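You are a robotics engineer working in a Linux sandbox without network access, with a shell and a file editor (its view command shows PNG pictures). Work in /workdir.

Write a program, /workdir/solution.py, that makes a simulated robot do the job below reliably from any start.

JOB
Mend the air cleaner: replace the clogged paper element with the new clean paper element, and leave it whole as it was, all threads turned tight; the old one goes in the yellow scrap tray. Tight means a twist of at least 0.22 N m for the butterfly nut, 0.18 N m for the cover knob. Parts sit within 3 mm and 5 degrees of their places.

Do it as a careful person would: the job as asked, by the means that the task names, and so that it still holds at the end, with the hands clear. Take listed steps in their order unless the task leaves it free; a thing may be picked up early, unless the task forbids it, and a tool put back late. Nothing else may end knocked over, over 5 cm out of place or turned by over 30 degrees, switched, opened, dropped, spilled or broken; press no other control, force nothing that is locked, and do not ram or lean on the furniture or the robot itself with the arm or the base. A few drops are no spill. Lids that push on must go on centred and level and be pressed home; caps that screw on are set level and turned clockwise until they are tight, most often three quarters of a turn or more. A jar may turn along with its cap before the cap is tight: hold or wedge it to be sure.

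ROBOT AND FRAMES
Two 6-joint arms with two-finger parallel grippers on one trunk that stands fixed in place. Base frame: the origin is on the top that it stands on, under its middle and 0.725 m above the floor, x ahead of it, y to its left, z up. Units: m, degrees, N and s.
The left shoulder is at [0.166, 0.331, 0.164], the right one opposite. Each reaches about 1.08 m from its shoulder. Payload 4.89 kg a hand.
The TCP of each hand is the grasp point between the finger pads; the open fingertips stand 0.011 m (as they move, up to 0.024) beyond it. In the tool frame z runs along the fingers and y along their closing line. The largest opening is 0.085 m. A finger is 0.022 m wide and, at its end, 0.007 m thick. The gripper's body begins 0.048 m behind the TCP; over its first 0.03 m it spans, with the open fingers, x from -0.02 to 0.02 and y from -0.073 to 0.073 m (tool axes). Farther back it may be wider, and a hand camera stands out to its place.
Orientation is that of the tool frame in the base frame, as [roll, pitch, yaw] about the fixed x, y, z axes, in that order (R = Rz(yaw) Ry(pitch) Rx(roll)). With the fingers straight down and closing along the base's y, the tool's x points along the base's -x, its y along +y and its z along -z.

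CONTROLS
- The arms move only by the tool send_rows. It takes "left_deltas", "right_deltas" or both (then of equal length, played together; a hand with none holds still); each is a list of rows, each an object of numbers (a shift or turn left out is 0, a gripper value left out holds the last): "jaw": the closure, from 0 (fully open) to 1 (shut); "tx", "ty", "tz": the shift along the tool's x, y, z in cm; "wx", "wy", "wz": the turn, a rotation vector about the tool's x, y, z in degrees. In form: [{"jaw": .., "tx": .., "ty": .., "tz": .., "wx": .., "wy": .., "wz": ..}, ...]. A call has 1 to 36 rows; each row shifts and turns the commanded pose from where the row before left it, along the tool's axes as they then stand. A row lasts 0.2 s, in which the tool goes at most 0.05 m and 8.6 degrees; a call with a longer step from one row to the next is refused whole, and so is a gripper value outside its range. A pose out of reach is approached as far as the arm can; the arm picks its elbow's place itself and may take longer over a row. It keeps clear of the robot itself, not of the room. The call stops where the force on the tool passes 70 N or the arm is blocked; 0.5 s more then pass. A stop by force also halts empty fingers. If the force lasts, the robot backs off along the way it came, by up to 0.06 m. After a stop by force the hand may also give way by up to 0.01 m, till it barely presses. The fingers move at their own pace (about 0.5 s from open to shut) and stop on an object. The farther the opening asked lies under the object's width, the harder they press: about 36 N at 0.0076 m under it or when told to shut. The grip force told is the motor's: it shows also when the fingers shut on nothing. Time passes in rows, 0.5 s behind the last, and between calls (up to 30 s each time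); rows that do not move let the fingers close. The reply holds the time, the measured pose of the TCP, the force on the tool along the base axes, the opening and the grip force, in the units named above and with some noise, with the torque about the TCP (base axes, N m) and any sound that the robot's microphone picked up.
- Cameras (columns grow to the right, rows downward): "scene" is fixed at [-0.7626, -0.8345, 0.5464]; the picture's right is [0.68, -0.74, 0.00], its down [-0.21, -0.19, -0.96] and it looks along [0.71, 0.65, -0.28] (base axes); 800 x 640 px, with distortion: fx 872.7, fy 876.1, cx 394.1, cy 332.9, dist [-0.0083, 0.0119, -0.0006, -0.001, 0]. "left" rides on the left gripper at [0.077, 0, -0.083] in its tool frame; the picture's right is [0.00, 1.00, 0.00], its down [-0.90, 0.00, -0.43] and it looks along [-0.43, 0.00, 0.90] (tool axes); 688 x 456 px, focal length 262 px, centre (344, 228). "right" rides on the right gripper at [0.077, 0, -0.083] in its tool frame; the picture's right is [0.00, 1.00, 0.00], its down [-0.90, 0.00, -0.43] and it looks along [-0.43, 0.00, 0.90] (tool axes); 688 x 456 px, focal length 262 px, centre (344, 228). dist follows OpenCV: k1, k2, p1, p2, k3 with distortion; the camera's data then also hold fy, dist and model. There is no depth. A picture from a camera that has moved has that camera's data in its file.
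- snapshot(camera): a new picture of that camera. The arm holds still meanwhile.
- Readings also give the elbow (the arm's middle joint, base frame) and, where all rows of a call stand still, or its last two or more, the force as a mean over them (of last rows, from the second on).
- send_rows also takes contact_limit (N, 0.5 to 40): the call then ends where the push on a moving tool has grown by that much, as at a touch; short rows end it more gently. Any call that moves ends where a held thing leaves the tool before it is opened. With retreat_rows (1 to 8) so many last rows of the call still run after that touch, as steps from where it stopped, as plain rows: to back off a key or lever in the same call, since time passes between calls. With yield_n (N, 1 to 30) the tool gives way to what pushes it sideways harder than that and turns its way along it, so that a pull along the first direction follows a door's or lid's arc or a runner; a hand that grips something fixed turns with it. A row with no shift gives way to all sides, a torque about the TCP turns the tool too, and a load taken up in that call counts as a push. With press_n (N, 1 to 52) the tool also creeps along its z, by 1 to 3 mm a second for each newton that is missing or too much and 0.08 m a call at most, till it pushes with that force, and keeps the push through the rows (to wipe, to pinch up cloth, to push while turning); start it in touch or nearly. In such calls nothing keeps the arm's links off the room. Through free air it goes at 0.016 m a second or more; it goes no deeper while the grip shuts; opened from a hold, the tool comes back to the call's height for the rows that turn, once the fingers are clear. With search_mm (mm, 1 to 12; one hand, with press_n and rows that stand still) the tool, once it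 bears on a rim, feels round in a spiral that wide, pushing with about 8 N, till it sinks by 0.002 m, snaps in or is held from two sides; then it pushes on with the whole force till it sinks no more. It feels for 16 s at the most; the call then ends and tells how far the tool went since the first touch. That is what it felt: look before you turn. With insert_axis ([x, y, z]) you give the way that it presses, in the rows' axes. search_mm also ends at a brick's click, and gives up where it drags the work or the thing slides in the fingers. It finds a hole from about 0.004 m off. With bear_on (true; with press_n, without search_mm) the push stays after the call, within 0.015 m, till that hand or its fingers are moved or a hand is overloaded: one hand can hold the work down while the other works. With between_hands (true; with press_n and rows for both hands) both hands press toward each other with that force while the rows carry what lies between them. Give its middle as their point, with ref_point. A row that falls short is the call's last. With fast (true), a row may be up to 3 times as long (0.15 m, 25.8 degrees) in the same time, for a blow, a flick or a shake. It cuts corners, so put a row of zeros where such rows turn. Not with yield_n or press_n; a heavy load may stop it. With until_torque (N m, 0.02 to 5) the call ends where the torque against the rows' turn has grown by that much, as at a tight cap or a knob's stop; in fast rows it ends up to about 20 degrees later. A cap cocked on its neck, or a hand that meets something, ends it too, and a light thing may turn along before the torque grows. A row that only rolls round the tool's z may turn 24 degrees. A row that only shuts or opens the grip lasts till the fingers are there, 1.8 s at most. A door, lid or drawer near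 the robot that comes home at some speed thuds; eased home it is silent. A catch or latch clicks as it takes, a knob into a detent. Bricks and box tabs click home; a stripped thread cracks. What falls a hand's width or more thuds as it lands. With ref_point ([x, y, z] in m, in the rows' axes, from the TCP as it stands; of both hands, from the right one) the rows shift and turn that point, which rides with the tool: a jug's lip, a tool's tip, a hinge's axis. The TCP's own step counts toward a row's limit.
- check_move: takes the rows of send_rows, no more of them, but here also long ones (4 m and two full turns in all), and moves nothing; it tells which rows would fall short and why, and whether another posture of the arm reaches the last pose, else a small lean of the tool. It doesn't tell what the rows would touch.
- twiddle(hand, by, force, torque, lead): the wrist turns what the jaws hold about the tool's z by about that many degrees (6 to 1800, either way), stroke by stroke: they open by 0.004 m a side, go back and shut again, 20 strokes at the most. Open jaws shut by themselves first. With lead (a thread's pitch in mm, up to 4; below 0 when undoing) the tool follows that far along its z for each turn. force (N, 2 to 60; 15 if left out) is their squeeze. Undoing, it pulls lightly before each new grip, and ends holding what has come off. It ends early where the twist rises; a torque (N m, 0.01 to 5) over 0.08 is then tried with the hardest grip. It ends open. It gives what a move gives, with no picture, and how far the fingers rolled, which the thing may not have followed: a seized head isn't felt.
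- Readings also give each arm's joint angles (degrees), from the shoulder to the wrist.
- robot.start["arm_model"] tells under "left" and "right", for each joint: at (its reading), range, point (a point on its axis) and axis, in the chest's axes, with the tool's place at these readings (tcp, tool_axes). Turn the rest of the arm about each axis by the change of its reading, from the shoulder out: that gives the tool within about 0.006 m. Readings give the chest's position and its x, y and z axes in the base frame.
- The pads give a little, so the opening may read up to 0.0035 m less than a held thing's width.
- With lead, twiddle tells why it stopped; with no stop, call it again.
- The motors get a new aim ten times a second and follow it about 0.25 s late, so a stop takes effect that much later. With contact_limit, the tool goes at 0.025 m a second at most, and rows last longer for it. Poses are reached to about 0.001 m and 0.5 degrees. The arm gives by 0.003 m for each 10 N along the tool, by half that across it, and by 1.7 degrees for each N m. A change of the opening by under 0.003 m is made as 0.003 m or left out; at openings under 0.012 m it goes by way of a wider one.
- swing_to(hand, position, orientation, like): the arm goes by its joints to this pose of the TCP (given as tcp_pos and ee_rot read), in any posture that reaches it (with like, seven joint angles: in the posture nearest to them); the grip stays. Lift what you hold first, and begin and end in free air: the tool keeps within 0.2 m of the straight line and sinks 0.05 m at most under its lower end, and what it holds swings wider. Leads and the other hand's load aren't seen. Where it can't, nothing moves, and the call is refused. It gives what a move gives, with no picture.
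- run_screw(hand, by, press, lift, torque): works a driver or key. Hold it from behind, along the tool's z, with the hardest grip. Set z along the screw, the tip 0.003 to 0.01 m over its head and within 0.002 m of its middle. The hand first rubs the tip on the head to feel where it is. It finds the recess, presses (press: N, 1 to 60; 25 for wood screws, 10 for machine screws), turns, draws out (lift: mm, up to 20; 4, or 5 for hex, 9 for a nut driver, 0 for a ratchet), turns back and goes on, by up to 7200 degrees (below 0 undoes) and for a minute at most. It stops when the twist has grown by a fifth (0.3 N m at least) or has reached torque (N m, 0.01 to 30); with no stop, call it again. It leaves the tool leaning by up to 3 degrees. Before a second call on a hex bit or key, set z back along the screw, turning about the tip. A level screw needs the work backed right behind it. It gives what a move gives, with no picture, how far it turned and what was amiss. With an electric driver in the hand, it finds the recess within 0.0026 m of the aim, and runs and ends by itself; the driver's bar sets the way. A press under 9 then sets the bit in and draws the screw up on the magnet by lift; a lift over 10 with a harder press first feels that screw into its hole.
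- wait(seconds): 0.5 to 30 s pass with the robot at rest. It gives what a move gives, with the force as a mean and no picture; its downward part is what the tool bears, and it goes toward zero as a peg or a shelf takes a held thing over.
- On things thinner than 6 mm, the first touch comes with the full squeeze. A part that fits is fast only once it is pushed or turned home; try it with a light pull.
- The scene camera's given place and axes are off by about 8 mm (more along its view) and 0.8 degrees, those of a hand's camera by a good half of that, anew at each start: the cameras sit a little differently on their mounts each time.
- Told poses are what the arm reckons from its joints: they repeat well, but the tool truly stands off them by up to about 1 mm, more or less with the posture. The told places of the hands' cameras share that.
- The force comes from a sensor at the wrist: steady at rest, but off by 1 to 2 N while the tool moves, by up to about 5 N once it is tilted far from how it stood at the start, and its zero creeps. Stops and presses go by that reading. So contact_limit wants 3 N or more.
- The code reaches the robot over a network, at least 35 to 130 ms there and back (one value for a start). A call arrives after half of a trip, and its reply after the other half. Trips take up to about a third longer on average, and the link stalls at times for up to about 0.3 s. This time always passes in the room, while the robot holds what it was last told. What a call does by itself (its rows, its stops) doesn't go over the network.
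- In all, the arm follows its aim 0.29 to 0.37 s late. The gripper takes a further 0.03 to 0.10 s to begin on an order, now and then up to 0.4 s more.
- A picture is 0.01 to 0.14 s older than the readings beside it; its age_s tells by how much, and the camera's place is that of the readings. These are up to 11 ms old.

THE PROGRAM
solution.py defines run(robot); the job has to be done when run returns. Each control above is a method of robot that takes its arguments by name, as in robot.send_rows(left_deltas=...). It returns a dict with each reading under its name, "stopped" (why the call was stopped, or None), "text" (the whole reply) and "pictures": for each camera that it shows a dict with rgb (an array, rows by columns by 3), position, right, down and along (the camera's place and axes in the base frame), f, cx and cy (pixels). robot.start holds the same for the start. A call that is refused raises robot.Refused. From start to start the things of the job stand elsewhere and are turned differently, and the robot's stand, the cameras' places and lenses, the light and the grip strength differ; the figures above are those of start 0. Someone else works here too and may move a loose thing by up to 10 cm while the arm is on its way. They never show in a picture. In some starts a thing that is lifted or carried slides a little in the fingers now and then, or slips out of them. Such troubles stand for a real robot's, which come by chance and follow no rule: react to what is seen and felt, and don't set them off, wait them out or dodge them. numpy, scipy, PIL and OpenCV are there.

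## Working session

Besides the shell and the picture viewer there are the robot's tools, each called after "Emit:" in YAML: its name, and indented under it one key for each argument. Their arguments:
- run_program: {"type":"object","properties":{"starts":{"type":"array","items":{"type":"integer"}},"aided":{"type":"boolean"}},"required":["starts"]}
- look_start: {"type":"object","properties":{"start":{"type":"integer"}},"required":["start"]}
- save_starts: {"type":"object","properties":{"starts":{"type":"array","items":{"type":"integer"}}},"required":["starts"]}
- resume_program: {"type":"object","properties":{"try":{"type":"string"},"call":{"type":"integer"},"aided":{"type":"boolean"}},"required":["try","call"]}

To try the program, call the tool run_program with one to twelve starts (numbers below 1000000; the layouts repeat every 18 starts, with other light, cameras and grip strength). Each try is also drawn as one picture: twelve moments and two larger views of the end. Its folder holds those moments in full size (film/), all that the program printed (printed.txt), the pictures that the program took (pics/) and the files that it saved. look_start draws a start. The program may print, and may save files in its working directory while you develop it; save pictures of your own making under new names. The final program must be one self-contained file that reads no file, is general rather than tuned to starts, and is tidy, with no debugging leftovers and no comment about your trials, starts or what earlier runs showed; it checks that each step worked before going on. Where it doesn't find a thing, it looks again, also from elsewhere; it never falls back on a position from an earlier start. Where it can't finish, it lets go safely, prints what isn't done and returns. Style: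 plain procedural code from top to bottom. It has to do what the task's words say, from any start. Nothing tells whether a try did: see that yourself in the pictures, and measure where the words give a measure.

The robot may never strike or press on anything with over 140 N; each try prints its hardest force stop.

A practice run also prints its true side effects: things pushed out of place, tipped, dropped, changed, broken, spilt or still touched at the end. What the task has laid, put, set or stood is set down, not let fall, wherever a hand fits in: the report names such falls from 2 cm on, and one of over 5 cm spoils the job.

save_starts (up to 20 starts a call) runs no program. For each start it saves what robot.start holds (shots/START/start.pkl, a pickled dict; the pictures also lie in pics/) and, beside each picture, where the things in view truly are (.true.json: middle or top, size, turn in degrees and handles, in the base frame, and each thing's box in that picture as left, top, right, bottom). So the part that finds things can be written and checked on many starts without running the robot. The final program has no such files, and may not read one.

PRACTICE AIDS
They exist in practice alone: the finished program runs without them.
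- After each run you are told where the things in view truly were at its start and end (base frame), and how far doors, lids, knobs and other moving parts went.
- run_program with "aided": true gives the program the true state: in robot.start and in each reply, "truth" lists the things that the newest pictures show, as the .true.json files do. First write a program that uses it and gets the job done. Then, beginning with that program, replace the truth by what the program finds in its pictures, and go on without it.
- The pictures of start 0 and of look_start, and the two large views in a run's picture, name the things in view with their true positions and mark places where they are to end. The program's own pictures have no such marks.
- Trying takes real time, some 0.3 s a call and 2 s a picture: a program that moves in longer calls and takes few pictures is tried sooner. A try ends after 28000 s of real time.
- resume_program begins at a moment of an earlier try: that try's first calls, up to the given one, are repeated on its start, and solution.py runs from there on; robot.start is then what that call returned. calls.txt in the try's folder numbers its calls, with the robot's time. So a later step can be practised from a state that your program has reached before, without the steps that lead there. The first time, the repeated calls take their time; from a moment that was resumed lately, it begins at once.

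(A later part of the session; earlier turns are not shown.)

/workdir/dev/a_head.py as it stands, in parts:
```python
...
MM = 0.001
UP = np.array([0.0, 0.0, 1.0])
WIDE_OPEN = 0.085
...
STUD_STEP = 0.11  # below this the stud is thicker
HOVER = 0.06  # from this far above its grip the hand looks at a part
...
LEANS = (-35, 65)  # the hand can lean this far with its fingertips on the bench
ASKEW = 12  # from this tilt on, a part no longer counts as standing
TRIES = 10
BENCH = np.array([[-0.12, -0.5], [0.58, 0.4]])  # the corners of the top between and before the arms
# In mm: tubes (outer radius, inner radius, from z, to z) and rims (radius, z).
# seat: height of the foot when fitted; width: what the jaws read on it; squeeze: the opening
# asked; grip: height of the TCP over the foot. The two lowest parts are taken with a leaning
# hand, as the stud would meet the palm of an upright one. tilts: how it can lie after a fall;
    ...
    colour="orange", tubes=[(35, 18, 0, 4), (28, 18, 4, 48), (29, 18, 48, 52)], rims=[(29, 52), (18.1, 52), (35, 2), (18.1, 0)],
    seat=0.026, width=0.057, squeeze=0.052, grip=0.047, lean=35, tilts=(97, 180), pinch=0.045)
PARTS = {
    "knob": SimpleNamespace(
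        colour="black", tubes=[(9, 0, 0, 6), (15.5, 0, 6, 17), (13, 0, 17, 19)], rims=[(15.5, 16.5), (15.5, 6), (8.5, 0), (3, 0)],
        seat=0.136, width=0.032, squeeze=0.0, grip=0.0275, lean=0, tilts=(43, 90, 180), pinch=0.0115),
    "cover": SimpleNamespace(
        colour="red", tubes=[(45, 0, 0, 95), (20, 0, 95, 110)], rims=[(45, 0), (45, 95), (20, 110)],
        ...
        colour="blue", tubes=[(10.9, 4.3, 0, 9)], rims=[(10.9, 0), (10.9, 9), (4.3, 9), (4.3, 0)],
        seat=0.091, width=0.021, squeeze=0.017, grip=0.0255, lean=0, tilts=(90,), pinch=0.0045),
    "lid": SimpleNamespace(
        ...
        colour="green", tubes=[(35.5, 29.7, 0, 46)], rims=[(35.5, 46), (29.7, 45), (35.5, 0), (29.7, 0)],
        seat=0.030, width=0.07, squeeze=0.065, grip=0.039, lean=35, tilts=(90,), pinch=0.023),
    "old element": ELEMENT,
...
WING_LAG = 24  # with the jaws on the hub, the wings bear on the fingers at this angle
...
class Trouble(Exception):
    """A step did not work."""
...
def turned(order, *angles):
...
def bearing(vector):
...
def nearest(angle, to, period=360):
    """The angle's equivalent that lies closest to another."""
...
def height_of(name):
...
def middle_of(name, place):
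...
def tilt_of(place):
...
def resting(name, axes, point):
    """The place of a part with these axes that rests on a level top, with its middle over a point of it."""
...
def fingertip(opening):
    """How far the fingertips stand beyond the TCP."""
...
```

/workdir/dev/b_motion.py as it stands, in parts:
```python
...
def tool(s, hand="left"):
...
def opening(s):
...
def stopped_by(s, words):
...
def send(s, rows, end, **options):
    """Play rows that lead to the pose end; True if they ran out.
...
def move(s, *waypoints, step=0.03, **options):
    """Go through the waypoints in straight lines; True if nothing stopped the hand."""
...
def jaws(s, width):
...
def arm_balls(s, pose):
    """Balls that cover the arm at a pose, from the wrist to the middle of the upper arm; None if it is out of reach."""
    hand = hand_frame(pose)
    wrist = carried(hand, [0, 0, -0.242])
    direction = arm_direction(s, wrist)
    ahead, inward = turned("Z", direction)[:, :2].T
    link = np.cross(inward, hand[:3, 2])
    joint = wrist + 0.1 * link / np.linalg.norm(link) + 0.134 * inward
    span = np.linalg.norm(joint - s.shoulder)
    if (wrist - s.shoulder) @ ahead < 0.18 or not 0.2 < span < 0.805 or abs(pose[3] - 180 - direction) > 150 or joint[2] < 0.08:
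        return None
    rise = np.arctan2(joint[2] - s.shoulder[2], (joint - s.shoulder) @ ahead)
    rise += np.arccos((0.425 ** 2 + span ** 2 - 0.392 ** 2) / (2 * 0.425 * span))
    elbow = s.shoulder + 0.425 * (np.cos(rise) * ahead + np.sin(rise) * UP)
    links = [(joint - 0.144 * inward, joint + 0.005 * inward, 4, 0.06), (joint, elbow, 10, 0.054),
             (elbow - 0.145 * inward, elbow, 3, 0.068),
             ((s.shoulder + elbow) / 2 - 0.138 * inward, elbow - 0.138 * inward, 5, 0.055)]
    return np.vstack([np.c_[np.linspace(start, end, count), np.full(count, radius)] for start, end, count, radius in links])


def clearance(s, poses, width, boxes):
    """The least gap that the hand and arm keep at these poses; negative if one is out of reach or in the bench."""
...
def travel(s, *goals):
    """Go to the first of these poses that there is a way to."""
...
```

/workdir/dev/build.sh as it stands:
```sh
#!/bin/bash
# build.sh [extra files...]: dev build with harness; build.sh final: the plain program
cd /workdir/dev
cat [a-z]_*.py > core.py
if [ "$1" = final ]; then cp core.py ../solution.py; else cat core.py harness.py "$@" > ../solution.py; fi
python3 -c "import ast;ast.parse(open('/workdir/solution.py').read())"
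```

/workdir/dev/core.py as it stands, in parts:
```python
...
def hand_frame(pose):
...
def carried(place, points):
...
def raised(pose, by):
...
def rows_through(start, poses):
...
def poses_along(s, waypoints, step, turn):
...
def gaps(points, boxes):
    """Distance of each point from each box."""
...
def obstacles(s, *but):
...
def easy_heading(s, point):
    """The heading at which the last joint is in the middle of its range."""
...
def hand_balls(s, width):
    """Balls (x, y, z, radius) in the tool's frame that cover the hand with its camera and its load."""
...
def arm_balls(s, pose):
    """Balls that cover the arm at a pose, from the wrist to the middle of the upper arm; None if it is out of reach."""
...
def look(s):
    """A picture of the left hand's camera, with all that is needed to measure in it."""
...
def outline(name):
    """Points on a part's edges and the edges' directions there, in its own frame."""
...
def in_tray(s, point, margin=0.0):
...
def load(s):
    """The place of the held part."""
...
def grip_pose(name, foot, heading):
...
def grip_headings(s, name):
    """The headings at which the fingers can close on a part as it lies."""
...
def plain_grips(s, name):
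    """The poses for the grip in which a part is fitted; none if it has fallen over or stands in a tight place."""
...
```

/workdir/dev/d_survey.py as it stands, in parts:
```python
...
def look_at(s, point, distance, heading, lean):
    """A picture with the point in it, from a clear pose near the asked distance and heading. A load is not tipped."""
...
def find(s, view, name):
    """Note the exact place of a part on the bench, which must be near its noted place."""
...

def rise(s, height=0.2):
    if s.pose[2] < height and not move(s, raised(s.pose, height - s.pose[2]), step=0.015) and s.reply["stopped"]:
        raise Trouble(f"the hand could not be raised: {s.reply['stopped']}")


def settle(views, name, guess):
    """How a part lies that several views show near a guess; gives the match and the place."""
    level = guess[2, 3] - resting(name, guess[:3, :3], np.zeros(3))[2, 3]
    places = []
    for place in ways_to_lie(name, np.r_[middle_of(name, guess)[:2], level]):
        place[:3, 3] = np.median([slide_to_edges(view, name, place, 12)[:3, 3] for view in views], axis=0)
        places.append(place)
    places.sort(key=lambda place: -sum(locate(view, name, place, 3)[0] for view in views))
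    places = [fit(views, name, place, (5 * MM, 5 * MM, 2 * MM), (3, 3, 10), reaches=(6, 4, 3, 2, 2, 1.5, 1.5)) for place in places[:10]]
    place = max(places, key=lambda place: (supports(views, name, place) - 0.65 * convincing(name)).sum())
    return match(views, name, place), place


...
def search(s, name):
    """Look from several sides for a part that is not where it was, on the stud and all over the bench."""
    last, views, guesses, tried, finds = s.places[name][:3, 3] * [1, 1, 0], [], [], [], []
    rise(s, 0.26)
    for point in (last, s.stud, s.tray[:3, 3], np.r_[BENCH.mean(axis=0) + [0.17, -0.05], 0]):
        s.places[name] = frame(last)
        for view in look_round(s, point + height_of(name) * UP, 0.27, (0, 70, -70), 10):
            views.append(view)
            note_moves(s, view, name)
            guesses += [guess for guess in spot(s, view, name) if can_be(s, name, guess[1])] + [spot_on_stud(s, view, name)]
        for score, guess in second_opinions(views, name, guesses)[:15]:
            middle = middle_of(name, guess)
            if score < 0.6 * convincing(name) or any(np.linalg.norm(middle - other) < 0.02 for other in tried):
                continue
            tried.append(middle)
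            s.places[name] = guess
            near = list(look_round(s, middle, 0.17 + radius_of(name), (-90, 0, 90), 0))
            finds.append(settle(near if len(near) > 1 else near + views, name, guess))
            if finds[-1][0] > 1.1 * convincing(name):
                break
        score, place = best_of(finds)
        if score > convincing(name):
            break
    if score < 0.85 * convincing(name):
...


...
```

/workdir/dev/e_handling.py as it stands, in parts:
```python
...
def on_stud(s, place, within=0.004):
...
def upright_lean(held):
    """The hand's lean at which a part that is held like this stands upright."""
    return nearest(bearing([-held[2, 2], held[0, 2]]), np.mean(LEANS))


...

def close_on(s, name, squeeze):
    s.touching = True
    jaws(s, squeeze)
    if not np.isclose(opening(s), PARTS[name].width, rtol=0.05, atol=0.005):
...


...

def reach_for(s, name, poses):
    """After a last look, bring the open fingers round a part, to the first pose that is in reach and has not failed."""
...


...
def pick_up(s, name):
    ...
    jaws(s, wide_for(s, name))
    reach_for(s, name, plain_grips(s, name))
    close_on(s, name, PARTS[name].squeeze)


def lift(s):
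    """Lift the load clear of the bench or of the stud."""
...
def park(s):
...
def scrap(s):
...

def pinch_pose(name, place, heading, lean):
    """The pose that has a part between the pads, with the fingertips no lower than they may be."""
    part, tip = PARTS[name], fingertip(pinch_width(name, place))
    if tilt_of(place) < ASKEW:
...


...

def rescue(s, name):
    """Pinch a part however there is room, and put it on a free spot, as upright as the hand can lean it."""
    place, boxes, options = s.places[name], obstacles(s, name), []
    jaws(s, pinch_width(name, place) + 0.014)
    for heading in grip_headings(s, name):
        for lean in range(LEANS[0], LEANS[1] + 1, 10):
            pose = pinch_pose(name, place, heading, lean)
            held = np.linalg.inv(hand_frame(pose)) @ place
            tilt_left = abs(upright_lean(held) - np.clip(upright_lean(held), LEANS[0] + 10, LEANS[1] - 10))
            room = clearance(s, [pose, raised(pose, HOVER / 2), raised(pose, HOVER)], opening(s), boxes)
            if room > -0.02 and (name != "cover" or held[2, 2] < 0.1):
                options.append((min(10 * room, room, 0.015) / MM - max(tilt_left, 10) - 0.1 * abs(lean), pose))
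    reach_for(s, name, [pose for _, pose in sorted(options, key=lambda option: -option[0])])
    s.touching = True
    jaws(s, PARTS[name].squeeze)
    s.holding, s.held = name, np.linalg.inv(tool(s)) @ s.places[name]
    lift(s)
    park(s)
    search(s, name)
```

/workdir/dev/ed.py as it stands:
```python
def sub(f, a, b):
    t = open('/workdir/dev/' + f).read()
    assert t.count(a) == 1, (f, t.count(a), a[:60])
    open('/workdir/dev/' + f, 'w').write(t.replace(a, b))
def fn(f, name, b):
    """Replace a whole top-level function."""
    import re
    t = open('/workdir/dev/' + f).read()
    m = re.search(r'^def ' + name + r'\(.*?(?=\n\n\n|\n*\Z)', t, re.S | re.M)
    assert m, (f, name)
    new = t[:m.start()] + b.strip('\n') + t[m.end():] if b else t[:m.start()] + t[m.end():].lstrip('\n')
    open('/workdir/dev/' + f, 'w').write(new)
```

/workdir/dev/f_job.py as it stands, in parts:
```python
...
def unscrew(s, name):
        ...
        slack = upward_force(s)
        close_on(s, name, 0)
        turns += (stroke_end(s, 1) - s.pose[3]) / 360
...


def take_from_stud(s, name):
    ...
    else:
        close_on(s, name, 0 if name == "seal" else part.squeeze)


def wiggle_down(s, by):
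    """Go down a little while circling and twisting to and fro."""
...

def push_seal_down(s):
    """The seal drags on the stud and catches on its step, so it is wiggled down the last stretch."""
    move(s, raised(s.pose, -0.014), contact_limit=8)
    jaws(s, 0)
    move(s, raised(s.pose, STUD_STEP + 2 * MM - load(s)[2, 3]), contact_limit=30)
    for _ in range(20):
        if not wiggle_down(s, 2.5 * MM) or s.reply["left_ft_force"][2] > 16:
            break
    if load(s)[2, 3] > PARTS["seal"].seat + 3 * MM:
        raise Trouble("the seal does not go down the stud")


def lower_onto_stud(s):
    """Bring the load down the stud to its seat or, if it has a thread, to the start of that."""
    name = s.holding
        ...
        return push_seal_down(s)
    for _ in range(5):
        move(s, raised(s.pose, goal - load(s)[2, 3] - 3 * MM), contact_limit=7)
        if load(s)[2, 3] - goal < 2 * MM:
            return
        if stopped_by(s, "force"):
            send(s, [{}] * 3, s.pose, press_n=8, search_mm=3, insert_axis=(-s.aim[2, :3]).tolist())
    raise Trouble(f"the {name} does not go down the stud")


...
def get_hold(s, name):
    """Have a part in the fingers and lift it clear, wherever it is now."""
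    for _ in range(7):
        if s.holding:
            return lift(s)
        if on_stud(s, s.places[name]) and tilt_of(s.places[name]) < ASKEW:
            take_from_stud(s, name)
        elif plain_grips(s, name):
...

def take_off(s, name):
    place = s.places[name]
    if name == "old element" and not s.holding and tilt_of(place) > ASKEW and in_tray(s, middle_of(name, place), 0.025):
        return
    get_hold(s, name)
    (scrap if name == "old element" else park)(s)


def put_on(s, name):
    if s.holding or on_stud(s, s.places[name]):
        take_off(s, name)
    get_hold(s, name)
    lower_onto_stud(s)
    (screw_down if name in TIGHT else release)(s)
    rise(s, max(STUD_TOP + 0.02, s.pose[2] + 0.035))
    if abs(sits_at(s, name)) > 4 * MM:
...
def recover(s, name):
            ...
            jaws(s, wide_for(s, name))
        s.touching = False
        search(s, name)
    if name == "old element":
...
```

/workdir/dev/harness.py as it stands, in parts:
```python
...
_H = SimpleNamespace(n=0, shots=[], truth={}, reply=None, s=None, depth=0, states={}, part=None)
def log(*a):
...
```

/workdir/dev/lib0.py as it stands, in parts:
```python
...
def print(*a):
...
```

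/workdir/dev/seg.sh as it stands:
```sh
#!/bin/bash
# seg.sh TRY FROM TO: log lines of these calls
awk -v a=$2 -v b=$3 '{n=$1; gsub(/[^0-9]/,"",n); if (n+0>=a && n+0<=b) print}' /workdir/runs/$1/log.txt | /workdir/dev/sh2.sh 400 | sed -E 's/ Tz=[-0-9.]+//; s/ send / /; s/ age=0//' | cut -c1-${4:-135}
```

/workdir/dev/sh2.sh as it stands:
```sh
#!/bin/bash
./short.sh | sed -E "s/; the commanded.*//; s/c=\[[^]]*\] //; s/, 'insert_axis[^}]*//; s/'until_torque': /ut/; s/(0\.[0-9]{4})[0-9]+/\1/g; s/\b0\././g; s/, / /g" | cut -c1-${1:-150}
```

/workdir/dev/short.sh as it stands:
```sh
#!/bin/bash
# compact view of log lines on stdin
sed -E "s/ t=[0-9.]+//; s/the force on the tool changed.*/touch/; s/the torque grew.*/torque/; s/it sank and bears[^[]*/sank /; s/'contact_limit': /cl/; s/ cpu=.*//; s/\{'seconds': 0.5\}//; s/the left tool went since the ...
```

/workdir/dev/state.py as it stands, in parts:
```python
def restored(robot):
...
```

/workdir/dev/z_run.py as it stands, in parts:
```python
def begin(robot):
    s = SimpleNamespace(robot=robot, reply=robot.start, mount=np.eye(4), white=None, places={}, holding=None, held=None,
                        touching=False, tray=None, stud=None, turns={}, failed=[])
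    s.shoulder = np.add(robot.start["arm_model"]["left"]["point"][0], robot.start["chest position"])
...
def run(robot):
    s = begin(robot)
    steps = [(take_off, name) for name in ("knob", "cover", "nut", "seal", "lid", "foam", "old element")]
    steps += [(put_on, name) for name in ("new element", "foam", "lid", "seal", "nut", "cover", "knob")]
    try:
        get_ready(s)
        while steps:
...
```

Emit:
resume_program:
  try: "022_start15"
  call: 272
  aided: true

```text
start 15: the program ran to its end; ended at 786 s after 197 calls; force stops 1, the hardest at 70 N; side effects: none; picture: runs/026_start15/film.png
truly, at the start (base frame, m): clean paper element middle [0.167, 0.057, 0.026], turned -140.0 degrees; cleaner cover middle [0.02, 0.17, 0.081], turned -90.0 degrees; cover knob middle [0.02, 0.17, 0.146], turned -90.0 degrees; air scrap top [0.17, -0.22, 0.004], turned -90.0 degrees; air cleaner leaflet middle [0.388, 0.288, 0.133], turned -92.0 degrees
truly, at the end (base frame, m): clean paper element middle [0.167, 0.057, 0.026], turned -140.0 degrees; foam sleeve middle [0.02, 0.17, 0.053], turned -90.0 degrees; element lid middle [0.02, 0.169, 0.085], turned -90.0 degrees; rubber seal middle [0.02, 0.17, 0.096], turned 158.0 degrees; cleaner cover middle [0.321, -0.06, 0.055], turned -70.0 degrees; butterfly nut middle [0.24, 0.16, 0.009], turned -12.0 degrees; cover knob middle [0.181, 0.139, 0.01], turned 171.0 degrees; air scrap top [0.17, -0.22, 0.004], turned -90.0 degrees; air cleaner leaflet middle [0.388, 0.288, 0.133], turned -92.0 degrees
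```

```bash
cd /workdir/dev; grep '^X\|Error' ../runs/026_start15/log.txt | cut -c3-420
```

```text
(0, 0) 118/118/t0/16N 113/114/t0/12N 110/110/t0/12N 107/108/t1/12N 104/104/t0/11N 101/102/t0/11N 98/98/t1/12N 95/94/t0/12N 92/92/t1/12N 89/90/t0/15N 89/90/t0/2N [0.02, 0.17, 0.096] 0
(1, 0) 118/118/t1/17N 113/114/t1/12N 110/110/t1/12N 107/108/t1/12N 104/104/t1/12N 101/102/t1/11N 98/98/t1/13N 95/96/t2/11N 92/92/t1/12N 89/90/t0/15N 89/90/t0/22N [0.021, 0.17, 0.096] 0
(0, -1) 120/122/t8/17N 115/116/t8/14N 112/114/t9/12N 109/110/t8/11N 106/108/t9/15N 103/104/t9/15N 100/102/t8/15N 96/98/t7/15N 93/96/t7/15N 90/92/t7/14N 89/92/t2/21N [0.02, 0.17, 0.096] 1
(-1, 1) 120/120/t2/16N 114/116/t2/11N 111/112/t2/10N 109/110/t1/12N 105/106/t1/10N 102/104/t1/10N 99/100/t1/10N 96/96/t1/10N 93/94/t1/10N 90/92/t0/10N 88/90/t0/15N 87/90/t0/22N [0.02, 0.17, 0.096] 0
```

```bash
cd /workdir/dev; grep -h 'passed its limit' ../runs/*/log.txt | cut -c1-260; grep -c 'passed its limit' ../runs/*/log.txt | grep -v ':0'; grep -v 'send_rows$\|snapshot$\|check_move$\|wait$' ../runs/026_start15/calls.txt | grep -i limit | cut -c1-500
```

```text
    .1 t=6.1 send  p=[0.438, 0.6618, 0.352] y=180.0 F=[0.7, 0.9, -0.3] Tz=0.0 o=0.0852 g=0.0 STOP the force on the tool passed its limit at 70 N (the readings ['the right wrist leant on something, up to 28 N']
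    .431 t=709.7 send {'press_n': 8, 'search_mm': 3, 'insert_axis': [-0.0017453283658983086, -0.00174532570761188, 0.9999969538288952]} p=[0.0198, 0.1207, 0.1044] y=108.5 F=[0.3, -1.4, 0.4] Tz=-0.03 o=0.0269 g=37.8 STOP the force on the tool passed its limit a
    .298 t=473.0 jaw 0.0000  p=[0.0196, 0.1695, 0.1062] y=112.5 F=[2.1, 0.8, 0.5] Tz=-0.01 o=0.0268 g=33.9 STOP the force on the tool passed its limit at 70 N (the readings 
    .316 t=496.6 send  p=[0.0197, 0.1691, 0.1143] y=108.3 F=[-0.3, 0.4, 1.5] Tz=-0.04 o=0.0211 g=29.9 STOP the force on the tool passed its limit at 70 N (the readings 
../runs/012_start0/log.txt:1
../runs/020_start4/log.txt:1
../runs/024_start33/log.txt:1
../runs/026_start15/log.txt:1
```

```bash
cd /workdir/dev; ./seg.sh 024_start24 277 283 120; ./seg.sh 024_start24 309 315 120; echo; ./seg.sh 024_start27 407 414 120; echo;  ./seg.sh 024_start34 389 395 120; ./seg.sh 024_start34 479 484 120; python3 t7.py 024_start34 503 nut
```

```text
 .278 p=[.0703 .1195 .1651] y=118.3 F=[.7 .1 .5] o=.0519 g=.1 
 .279 {cl6} p=[.0697 .1197 .1166] y=118.3 F=[.4 -.1 .5] o=.0519 g=.0 
 .280 jaw .0000 p=[.07 .1199 .1169] y=118.3 F=[2.6 1.0 1.5] o=.022 g=32.5 
 .281 {cl40} p=[.0704 .1199 .1473] y=118.3 F=[.8 -.3 -.3] o=.0049 g=33.0 STOP the held thing left the tool
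[282] !! check_hold None: Trouble('the seal is no longer in the fingers')
 .283 jaw .0520 p=[.0704 .1199 .1473] y=118.3 F=[.6 -.6 -.4] o=.0519 g=.0 
 .309 {cl6} p=[.0702 .1198 .1311] y=118.6 F=[.8 -.5 .1] o=.0519 g=.1 
 .310 jaw .0000 p=[.0702 .1198 .1312] y=118.2 F=[.7 .2 .7] o=.022 g=32.7 
 .311 {cl40} p=[.0705 .1194 .1986] y=118.2 F=[.1 -.6 -.3] o=.022 g=32.8 
[312] check_hold seal -> .6149 tilt=.0 yaw=0 held=[-.1 -.2 25.4]
 .314 p=[.137 .0309 .1983] y=50.5 F=[.3 -.2 .1] o=.0 g=26.4 STOP the held thing left the tool
[315] !! check_hold None: Trouble('the seal is no longer in the fingers')

 .407 p=[.2197 .0987 .084] y=78.3 F=[.0 .7 .4] o=.0525 g=.0 
[408] find seal -> tilt=.0 yaw=140
 .409 p=[.2212 .0987 .0853] y=78.3 F=[-.4 .6 .2] o=.0525 g=.0 
 .410 {cl6} p=[.2211 .0986 .0256] y=78.3 F=[.6 .4 .1] o=.0525 g=.1 
 .411 jaw .0170 p=[.221 .0986 .0256] y=78.3 F=[.8 .3 .2] o=.0171 g=.0 
 .412 {cl40} p=[.221 .0986 .053] y=78.3 F=[1.1 .6 .4] o=.0171 g=.0 
[413] !! check_hold None: Trouble('the seal is no longer in the fingers')
 .414 jaw .0520 p=[.221 .0986 .053] y=78.3 F=[.9 .4 .6] o=.0525 g=.0 

 .389 {cl6} p=[.1005 -.1201 .0284] y=63.5 F=[-.4 -.9 .3] o=.0532 g=.1 
 .390 jaw .0000 p=[.1005 -.1201 .0284] y=63.5 F=[-.4 -.5 .5] o=.0272 g=26.8 
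 .391 {cl20} p=[.1004 -.1198 .0562] y=63.5 F=[-.1 -.8 -.7] o=.0272 g=27.1 
[392] check_hold lid -> .825 tilt=.0 yaw=-40 held=[ . -.4 28.4]
 .394 p=[.1003 -.1194 .1854] y=63.5 F=[-1.1 .1 -.1] o=.0 g=21.0 STOP the held thing left the tool
[395] !! check_hold None: Trouble('the lid is no longer in the fingers')
 .479 jaw .0000 p=[.139 -.0606 .0257] y=-163.5 F=[.2 -.5 .7] o=.0156 g=27.1 
 .480 {cl20} p=[.1388 -.0605 .0544] y=-163.5 F=[-.8 .3 -.6] o=.0156 g=26.9 
[481] check_hold nut -> .3538 tilt=.0 yaw=173 held=[ .5 -.2 25.7]
 .483 p=[.1204 .101 .1011] y=-165.4 F=[-1.0 -.2 .2] o=.0 g=20.6 STOP the held thing left the tool
[484] !! check_hold None: Trouble('the nut is no longer in the fingers')
(503, 'put_on', 'nut') {'cover': [0.361, -0.22], 'knob': [0.14, 0.06], 'nut': [0.08, 0.064], 'old element': [0.171, -0.272]} axis 53.0 leaflet [0.3338 0.1531] tray [ 0.1707 -0.2715]
53: -35:reach -15:reach 5:-25,lid,b8 25:-40,mast,b5 45:-64,mast,b14 65:-58,mast,b1
233: -35:-48,mast,b4 -15:-44,mast,b4 5:-25,lid,b12 25:reach 45:reach 65:reach
```

```bash
cd /workdir/dev; grep -E '^\[(408|433)\] (find|search)' ../runs/024_start27/log.txt | cut -c1-100; grep -E '\] (find|search) foam' ../runs/024_start35/log.txt | cut -c1-100; grep -E '\] (find|search) knob' ../runs/024_start33/log.txt | cut -c1-100;  python3 t7.py 024_start33 560 knob | head -1; grep -B9 'lower_onto_stud foam' ../runs/024_start{25,27,33}/log.txt -h | grep -A9 "limit': 7" | ./sh2.sh 100 | sed -E 's/ Tz=[-0-9.]+//; s/ send / /; s/ y=[-0-9.]+//'
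```

```text
[408] find seal ->  c=[0.2208 0.0986 0.0045] tilt=0.0 yaw=140 cpu=0.0
[433] search seal -> 0.772 c=[0.2845 0.1705 0.0056] tilt=2.4 yaw=0 cpu=3.1
[326] find foam ->  c=[0.2596 0.1785 0.023 ] tilt=0.0 yaw=-74 cpu=0.0
[387] search foam -> 0.8491 c=[0.2567 0.2637 0.0237] tilt=0.6 yaw=0 cpu=3.8
[391] find foam ->  c=[0.257  0.2642 0.0237] tilt=0.0 yaw=0 cpu=0.0
[136] find knob ->  c=[0.1621 0.1406 0.0095] tilt=0.0 yaw=-99 cpu=0.0
[556] find knob ->  c=[0.1623 0.14   0.0095] tilt=0.0 yaw=-99 cpu=0.0
[569] find knob ->  c=[0.12   0.0998 0.0095] tilt=0.0 yaw=-96 cpu=0.0
[588] search knob -> 0.7114 c=[0.1199 0.0998 0.0089] tilt=0.9 yaw=-0 cpu=8.5
[592] find knob ->  c=[0.1195 0.0996 0.0089] tilt=0.0 yaw=-0 cpu=0.0
(552, 'put_on', 'knob') {'knob': [0.162, 0.141], 'old element': [0.172, -0.22]} axis 0.0 leaflet [0.381  0.2823] tray [ 0.1711 -0.2204]
 .378 {cl7} p=[.0195 .1206 .0672] F=[-.4 -1.4 4.5] o=.0696 g=17.5 
[378] lower_onto_stud foam -> tilt=.3 yaw=0 held=[-22.9 -.3 32.2]
--
 .369 p=[.2406 -.0196 .0994] F=[.6 .7 .5] o=.0852 g=.1 
 .370 {cl6} p=[.2406 -.0195 .0386] F=[.1 .8 -.2] o=.0852 g=.2 
 .371 jaw .0650 p=[.2407 -.0197 .0391] F=[.3 .3 1.6] o=.066 g=1.4 
 .372 {cl20} p=[.2413 -.0199 .0668] F=[-.1 .5 -.6] o=.0657 g=1.1 
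[373] check_hold foam -> .8409 tilt=.0 yaw=10 held=[-22.4 .3 32. ]
 .375 p=[.0722 .1192 .2122] F=[1.1 -.1 -.4] o=.0657 g=.4 
[376] check_hold foam -> .8231 tilt=.3 yaw=-1 held=[-22.4 .3 32. ]
--
 .378 {cl7} p=[.0712 .1191 .066] F=[.4 .9 .0] o=.0696 g=11.9 
[378] lower_onto_stud foam -> tilt=.2 yaw=-0 held=[-22.4 .3 32. ]
--
 .372 jaw .0650 p=[.3204 -.2208 .0397] F=[2.2 1.6 3.0] o=.0652 g=1.9 
 .373 {cl20} p=[.3204 -.2206 .0667] F=[1.4 2.5 1.4] o=.0652 g=1.3 
[374] check_hold foam -> .7571 tilt=.0 yaw=11 held=[-22.4 -. 32.8]
 .376 p=[.0205 .1692 .2129] F=[1.9 1.3 .8] o=.0652 g=.8 
[377] check_hold foam -> .7615 tilt=.2 yaw=-0 held=[-22.4 -. 32.8]
 .378 p=[.0208 .1689 .1925] F=[1.3 2.1 2.5] o=.0652 g=.9 
 .379 {cl7} p=[.021 .1689 .1121] F=[1.6 1.6 1.2] o=.0704 g=15.6 STOP touch
 .380 {'press_n': 8 'search_mm': 3} p=[.0186 .1695 .0606] F=[1.8 1.9 2.1] o=.069
 .381 {cl7} p=[.0186 .1696 .0666] F=[1.4 1.6 1.4] o=.0696 g=17.9 
[381] lower_onto_stud foam -> tilt=.4 yaw=-0 held=[-22.4 -. 32.8]
```

```bash
cd /workdir/dev; cat > /tmp/q.py <<'E'
import sys; sys.path.insert(0,'/workdir/dev')
from off import *
S = pickle.load(open('/workdir/runs/024_start33/states.pkl', 'rb')); s = SimpleNamespace(**S[(552,'put_on','knob')]); name='knob'
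allnames = list(s.fixtures) + list(s.places); print(allnames, s.fixtures['base plate'][0][:6])
for h in grip_headings(s,name)[::3]:
    for by in (0,.12):
        pose=raised(grip_pose(name,s.places[name][:3,3],h),by); hand=hand_balls(s,.057); balls=np.vstack([np.c_[carried(hand_frame(pose), hand[:, :3]), hand[:, 3]], arm_balls(s,pose)])
        print(round(h),by,min((round((g := gaps(balls[:, :3], obstacles(s, *[m for m in allnames if m != n])).min(axis=1) - balls[:, 3]).min() * 1000), n, int(g.argmin())) for n in allnames if n != name), end=' ')
print(len(plain_grips(s,name)))
E
python3 /tmp/q.py; ./seg.sh 024_start33 552 564 110
```

```text
['mast', 'beyond the bench', 'left base', 'right arm', 'leaflet', 'tray', 'base plate', 'stud', 'cover', 'new element', 'knob', 'nut', 'seal', 'lid', 'foam', 'old element'] [0.0195 0.2167 0.     0.1028 0.0496 0.006 ]
[552] sits_at cover -> .0006 tilt=.0 yaw=0
[552] put_on cover -> tilt=.0 yaw=0
[552] >> put_on knob
 .553 jaw .0460 p=[.0203 .1691 .1951] y=113.0 F=[-.1 .1 .0] o=.046 g=.0 
 .555 p=[.163 .1405 .0887] y=1.7 F=[.4 1.3 .9] o=.046 g=.1 
[556] find knob -> tilt=.0 yaw=-99
 .557 p=[.1638 .1398 .0888] y=1.7 F=[.2 .5 1.0] o=.046 g=.1 
 .558 {cl6} p=[.1632 .1404 .0281] y=1.7 F=[.5 .7 1.4] o=.046 g=.0 
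 .559 jaw .0000 p=[.1632 .1404 .0281] y=1.7 F=[.1 .7 1.4] o=.032 g=33.5 
 .560 {cl20} p=[.1629 .1406 .0567] y=1.7 F=[-.1 .7 .2] o=.032 g=34.2 
[561] check_hold knob -> .6256 tilt=.0 yaw=-99 held=[ 1.5 .4 28.1]
 .563 p=[.1207 .1005 .0561] y=4.8 F=[.7 .5 .1] o=.032 g=33.7 
[564] check_hold knob -> .6189 tilt=.4 yaw=-95 held=[ 1.5 .4 28.1]Traceback (most recent call last):
  File "/tmp/q.py", line 7, in <module>
    pose=raised(grip_pose(name,s.places[name][:3,3],h),by); hand=hand_balls(s,.057); balls=np.vstack([np.c_[carried(hand_frame(pose), hand[:, :3]), hand[:, 3]], arm_balls(s,pose)])
                                                                                           ~~~~~~~~~^^^^^^^^^^^^^^^^^^^^^^^^^^^^^^^^^^^^^^^^^^^^^^^^^^^^^^^^^^^^^^^^^^^^^^^^^^^^^^^^
    return _nx.concatenate(arrs, 0, dtype=dtype, casting=casting)
           ~~~~~~~~~~~~~~~^^^^^^^^^^^^^^^^^^^^^^^^^^^^^^^^^^^^^^^
ValueError: all the input array dimensions except for the concatenation axis must match exactly, but along dimension 1, the array at index 0 has size 4 and the array at index 1 has size 1
```

```bash
cd /workdir/dev; python3 -c "
import pickle; st=pickle.load(open('/workdir/shots/15/start.pkl','rb')); print(st['arm_model']['left']['range'])"; cat > x2.py <<'E'
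def experiment(robot):
    s = restored(robot)
    for x, y in ((.16,.16),(.15,.18),(.14,.20),(.12,.2),(.13,.23),(.2,.3),(.25,.3)):
        p = np.r_[x, y, .025, easy_heading(s, np.array([x, y, 0])), 0]
        a = np.sqrt(max(np.hypot(x-.06, y-.42)**2 - .134**2, 0))
        rows = rows_through(s.aim, poses_along(s, [raised(p, .15), p], 0.03, 25)[:36])
        log('X', x, y, 'ahead %.3f span %.3f' % (a, np.hypot(a - .1, .103)), len(rows), robot.check_move(left_deltas=rows)['text'][:200].replace('\n', ' '))
E
./build.sh state.py x2.py
```

```text
[[-170.0, 170.0], [-95.0, 112.0], [0.0, 0.0], [2.0, 164.0], [-66.0, 273.0], [-170.0, 170.0], [-175.0, 175.0]]
```

Emit:
resume_program:
  try: "022_start15"
  call: 272

```text
start 15: the program ran to its end; ended at 407 s after 7 calls; force stops 0; side effects: none; picture: runs/027_start15/film.png
truly, at the start (base frame, m): clean paper element middle [0.167, 0.057, 0.026], turned -140.0 degrees; cleaner cover middle [0.02, 0.17, 0.081], turned -90.0 degrees; cover knob middle [0.02, 0.17, 0.146], turned -90.0 degrees; air scrap top [0.17, -0.22, 0.004], turned -90.0 degrees; air cleaner leaflet middle [0.388, 0.288, 0.133], turned -92.0 degrees
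truly, at the end (base frame, m): clean paper element middle [0.167, 0.057, 0.026], turned -140.0 degrees; cleaner cover middle [0.321, -0.06, 0.055], turned -70.0 degrees; butterfly nut middle [0.24, 0.16, 0.009], turned -12.0 degrees; cover knob middle [0.181, 0.139, 0.01], turned 171.0 degrees; air cleaner leaflet middle [0.388, 0.288, 0.133], turned -92.0 degrees; yellow scrap tray middle [0.17, -0.22, 0.015], turned -90.0 degrees
```

```bash
cd /workdir/dev; grep '^X\|Error' ../runs/027_start15/log.txt | cut -c3-260
```

```text
0.16 0.16 ahead 0.244 span 0.177 9 every row is in reach
0.15 0.18 ahead 0.219 span 0.157 10 every row is in reach
0.14 0.2 ahead 0.192 span 0.138 10 left hand would fall short: row 10 (row 10: the arm would meet the robot's body; short by 0.019 m and 0.0 degrees; no clear posture reaches the last pose from here; it does with the tool turned by [-3
0.12 0.2 ahead 0.185 span 0.133 11 left hand would fall short: row 10, 11 (row 10: the arm would meet the robot's body; short by 0.006 m and 0.0 degrees; no clear posture reaches the last pose from here; it does with the tool turned by
0.13 0.23 ahead 0.152 span 0.115 11 left hand would fall short: row 8, 9, 10, 11 (row 8: the arm would meet the robot's body; short by 0.02 m and 0.0 degrees; no clear posture reaches the last pose from here; it does with the tool turne
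0.2 0.3 ahead 0.127 span 0.106 11 left hand would fall short: row 7, 8, 9, 10, 11 (row 7: the arm would meet the robot's body; short by 0.009 m and 0.0 degrees; no clear posture reaches the last pose from here; it does with the tool t
0.25 0.3 ahead 0.180 span 0.131 11 left hand would fall short: row 10, 11 (row 10: the arm would meet the robot's body; short by 0.026 m and 0.0 degrees; no clear posture reaches the last pose from here; it does with the tool turned by
```

```bash
cd /workdir/dev; cat > /tmp/e.py <<'E'
import sys; sys.path.insert(0,'/workdir/dev')
from ed import *
sub('b_motion.py', "@ ahead < 0.18 or not 0.2 < span < 0.805", "@ ahead < 0.18 or not 0.16 < span < 0.805")
fn('f_job.py', 'push_seal_down', '''
def push_seal_down(s):
    """The seal drags on the stud and catches on its step, so it is wiggled down the last stretch."""
    move(s, raised(s.pose, -0.014), contact_limit=8)
    jaws(s, 0)
    move(s, raised(s.pose, STUD_STEP + 2 * MM - load(s)[2, 3]), contact_limit=30)
    for _ in range(20):
        if load(s)[2, 3] < PARTS["seal"].seat + 3 * MM:
            move(s, raised(s.pose, -5 * MM), contact_limit=9)
            return
        if not wiggle_down(s, 2.5 * MM) or s.reply["left_ft_force"][2] > 25:
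            break
    raise Trouble("the seal does not go down the stud")
''')
sub('f_job.py', """    for _ in range(5):
        move(s, raised(s.pose, goal - load(s)[2, 3] - 3 * MM), contact_limit=7)
""", """    for _ in range(7):
        to_go = load(s)[2, 3] - goal
        rubs = name == "foam" and to_go < 0.035
        move(s, raised(s.pose, -to_go - 3 * MM), contact_limit=16 if rubs else 7)
""")
sub('f_job.py', """        if stopped_by(s, "force"):
            send(s, [{}] * 3""", """        if stopped_by(s, "force") and not (name == "foam" and load(s)[2, 3] - goal < 0.035):
            send(s, [{}] * 3""")
fn('f_job.py', 'take_off', '''
def take_off(s, name):
    get_hold(s, name)
    park(s)


def throw_out(s, name):
    """Put a part in the scrap tray, unless it is seen to be there."""
    middle = middle_of(name, s.places[name])
    if not s.holding and in_tray(s, middle, 0.025):
        find(s, look_at(s, middle, 0.22, 0, 20), name)
    else:
        get_hold(s, name)
        scrap(s)
''')
sub('z_run.py', """"lid", "foam", "old element")]
""", """"lid", "foam")]
    steps += [(throw_out, "old element")]
""")
sub('z_run.py', """"nut", "cover", "knob")]
""", """"nut", "cover", "knob")]
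    steps += [(throw_out, "old element")]
""")
sub('z_run.py', "failed=[]", "tried=[]")
sub('a_head.py', "TRIES = 10", "TRIES = 12")
fn('e_handling.py', 'reach_for', '''
def approach(s, poses):
    """Go above the first of these poses that there is a way to; those like one that has failed come last."""
    poses = sorted(poses, key=lambda pose: sum((np.abs(pose - other) < [0.02, 0.02, 0.02, 25, 15]).all() for other in s.tried))
    s.tried += poses[:1]
    travel(s, *[raised(pose, HOVER) for pose in poses])
    s.tried.append(raised(s.pose, -HOVER))


def reach_for(s, name):
    """After a last look, bring the open fingers down round a part."""
    noted = s.places[name]
    find(s, look(s), name)
    change = s.places[name] @ np.linalg.inv(noted)
    pose = np.r_[carried(change, s.pose[:3] - HOVER * UP), s.pose[3] + bearing(change[:3, 0]), s.pose[4]]
    if not (move(s, raised(pose, HOVER)) and move(s, pose, contact_limit=6)) and s.pose[2] > pose[2] + 4 * MM:
        raise Trouble(f"the fingers met something on their way to the {name}")
''')
sub('e_handling.py', "    reach_for(s, name, plain_grips(s, name))\n", "    approach(s, plain_grips(s, name))\n    reach_for(s, name)\n")
sub('e_handling.py', """            s.touching = False
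            return""", """            s.touching, s.tried = False, []
            return""")
sub('e_handling.py', '''    """The hand's lean at which a part that is held like this stands upright."""
    return nearest(bearing([-held[2, 2], held[0, 2]]), np.mean(LEANS))''', '''    """The hand's lean at which a part that is held like this stands upright; 0 if no lean can right it."""
    return nearest(bearing([-held[2, 2], held[0, 2]]), np.mean(LEANS)) if abs(held[1, 2]) < 0.5 else 0''')
fn('e_handling.py', 'pinch_width', '')
fn('e_handling.py', 'pinch_pose', '''
def pinch(name, place, heading, lean):
    """The pose that has a part between the pads, with the fingertips no lower than they may be, and the opening for it."""
    part, across = PARTS[name], turned("Z", heading)[:, 1]
    sides = carried(place, outline(name)[0]) @ across
    if name != "nut" and (tilt_of(place) < ASKEW or height_of(name) > 0.04 and abs(across @ place[:3, 2]) < 0.1):
        sides = middle_of(name, place) @ across + np.array([-0.5, 0.5]) * part.width
    tip = fingertip(min(np.ptp(sides), WIDE_OPEN))
    if tilt_of(place) < ASKEW:
        floor = place[2, 3] + part.grip - tip
        point = np.r_[place[:2, 3], floor + 0.006]
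    else:
        floor = place[2, 3] - resting(name, place[:3, :3], np.zeros(3))[2, 3] + 1.5 * MM
        point = carried(place, [0, 0, part.pinch if tilt_of(place) < 150 else min(part.pinch, 0.012)])
    point += across * ((sides.min() + sides.max()) / 2 - point @ across)
    pose = np.r_[0, 0, 0, heading, lean]
    pose[:3] = point - carried(hand_frame(pose), [0, 0, tip - 0.012])
    corners = carried(hand_frame(pose), [[-0.011, 0, tip], [0.011, 0, tip]])
    return raised(pose, max(floor - corners[:, 2].min(), 0)), np.ptp(sides) + 0.014
''')
fn('e_handling.py', 'rescue', '''
def rescue(s, name):
    """Pinch a part however there is room, and put it on a free spot, as upright as the hand can lean it."""
    place, boxes, options = s.places[name], obstacles(s, name), []
    for heading in {*grip_headings(s, name), *all_headings(s, place[:3, 3])}:
        for lean in range(LEANS[0], LEANS[1] + 1, 10):
            pose, width = pinch(name, place, heading, lean)
            held = np.linalg.inv(hand_frame(pose)) @ place
            if width > WIDE_OPEN or (name == "cover" and held[2, 2] > 0.1):
                continue
            tilt_left = tilt_of(hand_frame([0, 0, 0, 0, np.clip(upright_lean(held), LEANS[0] + 10, LEANS[1] - 10)]) @ held)
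            room = clearance(s, [pose, raised(pose, HOVER / 2), raised(pose, HOVER)], width, boxes) / MM
            if room > -20:
                options.append((min(30 * room, room, 15) - max(tilt_left, 10) - 100 * abs(held[1, 2]) - 0.1 * abs(lean), pose))
    jaws(s, PARTS[name].width)
    approach(s, [pose for _, pose in sorted(options, key=lambda option: -option[0])])
    jaws(s, pinch(name, place, *s.pose[3:])[1])
    reach_for(s, name)
    s.touching = True
    jaws(s, PARTS[name].squeeze and PARTS[name].squeeze - PARTS[name].width + opening(s) - 0.014)
    s.holding, s.held = name, np.linalg.inv(tool(s)) @ s.places[name]
    lift(s)
    park(s)
    search(s, name)
''')
fn('e_handling.py', 'grip_headings', '''
def all_headings(s, point):
    return easy_heading(s, point) + np.arange(-135, 136, 15)


def grip_headings(s, name):
    """The headings at which the fingers close squarely on a part as it lies."""
    place = s.places[name]
    easy = easy_heading(s, place[:3, 3])
    if ASKEW < tilt_of(place) < 180 - ASKEW:
        return nearest(bearing(place[:3, 2]) + np.array([0, 180]), easy)
    if name == "nut":
        return nearest(bearing(place[:3, 0]) + np.add.outer([0, 180], [-WING_LAG, WING_LAG]).ravel(), easy)
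    return all_headings(s, place[:3, 3])
''')
sub('d_survey.py', '''def settle(views''', '''def back_off(s):
    """Go straight up, as far as there is room."""
    clear = [z for z in (0.18, 0.22, 0.26) if clearance(s, [raised(s.pose, z - s.pose[2])], opening(s), obstacles(s)) > 0.015]
    rise(s, max(clear, default=0.15))


def settle(views''')
sub('d_survey.py', "    rise(s, 0.26)\n", "    back_off(s)\n")
sub('d_survey.py', "    rise(s)\n", "    back_off(s)\n")
sub('d_survey.py', "def rise(s, height=0.2):", "def rise(s, height):")
E
python3 /tmp/e.py; sed -i "s/^_TOP = .*/_TOP = ('take_off', 'put_on', 'throw_out')/" harness.py; ./build.sh
```

```text
(no output)
```

```bash
cd /workdir/dev; grep -h "search_mm" ../runs/024*/log.txt | grep -o 'STOP .\{60\}' | sort | uniq -c; cat > /tmp/e.py <<'E'
import sys, re; sys.path.insert(0,'/workdir/dev')
from ed import *
t = open('/workdir/dev/a_head.py').read()
t = t.replace('squeeze=0.052', 'bite=0.005').replace('squeeze=0.017', 'bite=0.004').replace('squeeze=0.065', 'bite=0.005').replace('squeeze=0.0,', 'bite=WIDE_OPEN,')
t = t.replace("squeeze: the opening\n# asked;", "bite: how far under that\n# they are asked to close;")
t = t.replace("LEANS = ", "PLAY = 0.014  # in a tight place the fingers open this much wider than a part\nLEANS = ")
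open('/workdir/dev/a_head.py', 'w').write(t)
sub('e_handling.py', """def close_on(s, name, squeeze):
    s.touching = True
    jaws(s, squeeze)""", """def close_on(s, name, bite=WIDE_OPEN):
    s.touching = True
    jaws(s, PARTS[name].width - bite)""")
sub('e_handling.py', "close_on(s, name, PARTS[name].squeeze)", "close_on(s, name, PARTS[name].bite)")
sub('e_handling.py', "np.ptp(sides) + 0.014", "np.ptp(sides)")
sub('e_handling.py', "if width > WIDE_OPEN or", "if width + PLAY > WIDE_OPEN or")
sub('e_handling.py', "raised(pose, HOVER)], width, boxes)", "raised(pose, HOVER)], width + PLAY, boxes)")
sub('e_handling.py', """    jaws(s, pinch(name, place, *s.pose[3:])[1])
""", """    width = pinch(name, place, *s.pose[3:])[1]
    jaws(s, width + PLAY)
""")
sub('e_handling.py', "jaws(s, PARTS[name].squeeze and PARTS[name].squeeze - PARTS[name].width + opening(s) - 0.014)", "jaws(s, width - PARTS[name].bite)")
t = open('/workdir/dev/f_job.py').read()
t = t.replace('close_on(s, name, 0)', 'close_on(s, name)').replace('close_on(s, name, 0 if name == "seal" else part.squeeze)', 'close_on(s, name, WIDE_OPEN if name == "seal" else part.bite)')
a = t.index("    for _ in range(7):\n        to_go"); b = t.index('    raise Trouble(f"the {name} does not go down the stud")')
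t = t[:a] + '''    for _ in range(12):
        to_go = load(s)[2, 3] - goal
        if to_go < 2 * MM:
            return
        rubs = name == "foam" and to_go < 0.035
        if stopped_by(s, "force on the tool") and not rubs:
            send(s, [{}] * 3, s.pose, press_n=8, search_mm=3, insert_axis=(-s.aim[2, :3]).tolist())
        else:
            move(s, raised(s.pose, -to_go - 3 * MM), contact_limit=16 if rubs else 7)
''' + t[b:]
open('/workdir/dev/f_job.py', 'w').write(t)
E
python3 /tmp/e.py; grep -n squeeze [a-z]_*.py; cat > inj.py <<'E'
_H.rng = None; _H.dropped = set()
def inject(k):
    """Let the load slip once in each step, at a random row of a carry."""
    s = _H.s; rows = k.get('left_deltas')
    if not (s and s.holding and rows and 'tx' in rows[0]): return False
    if _H.rng is None: _H.rng = np.random.default_rng(int(abs(s.mount[0, 3]) * 1e9))
    path = sum(np.linalg.norm([r.get(q, 0) for q in ('tx', 'ty', 'tz')]) for r in rows)
    key = (s.holding, on_stud(s, s.places['new element']))
    if path < 8 or 'contact_limit' in k or key in _H.dropped: return False
    _H.dropped.add(key)
    if s.holding == 'cover' and not key[1] and _H.rng.random() < 0.6: return False
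    i = _H.rng.integers(1, len(rows) - 1); rows = [dict(r) for r in (rows + [{}])[:i + 2]]
    rows[i]['jaw'] = float(max(0, 1 - (opening(s) + 0.008) / .085)); k['left_deltas'] = rows
    return True
E
./build.sh inj.py
```

```text
      9 STOP it sank and bears again, or is held from two sides; the comm
```

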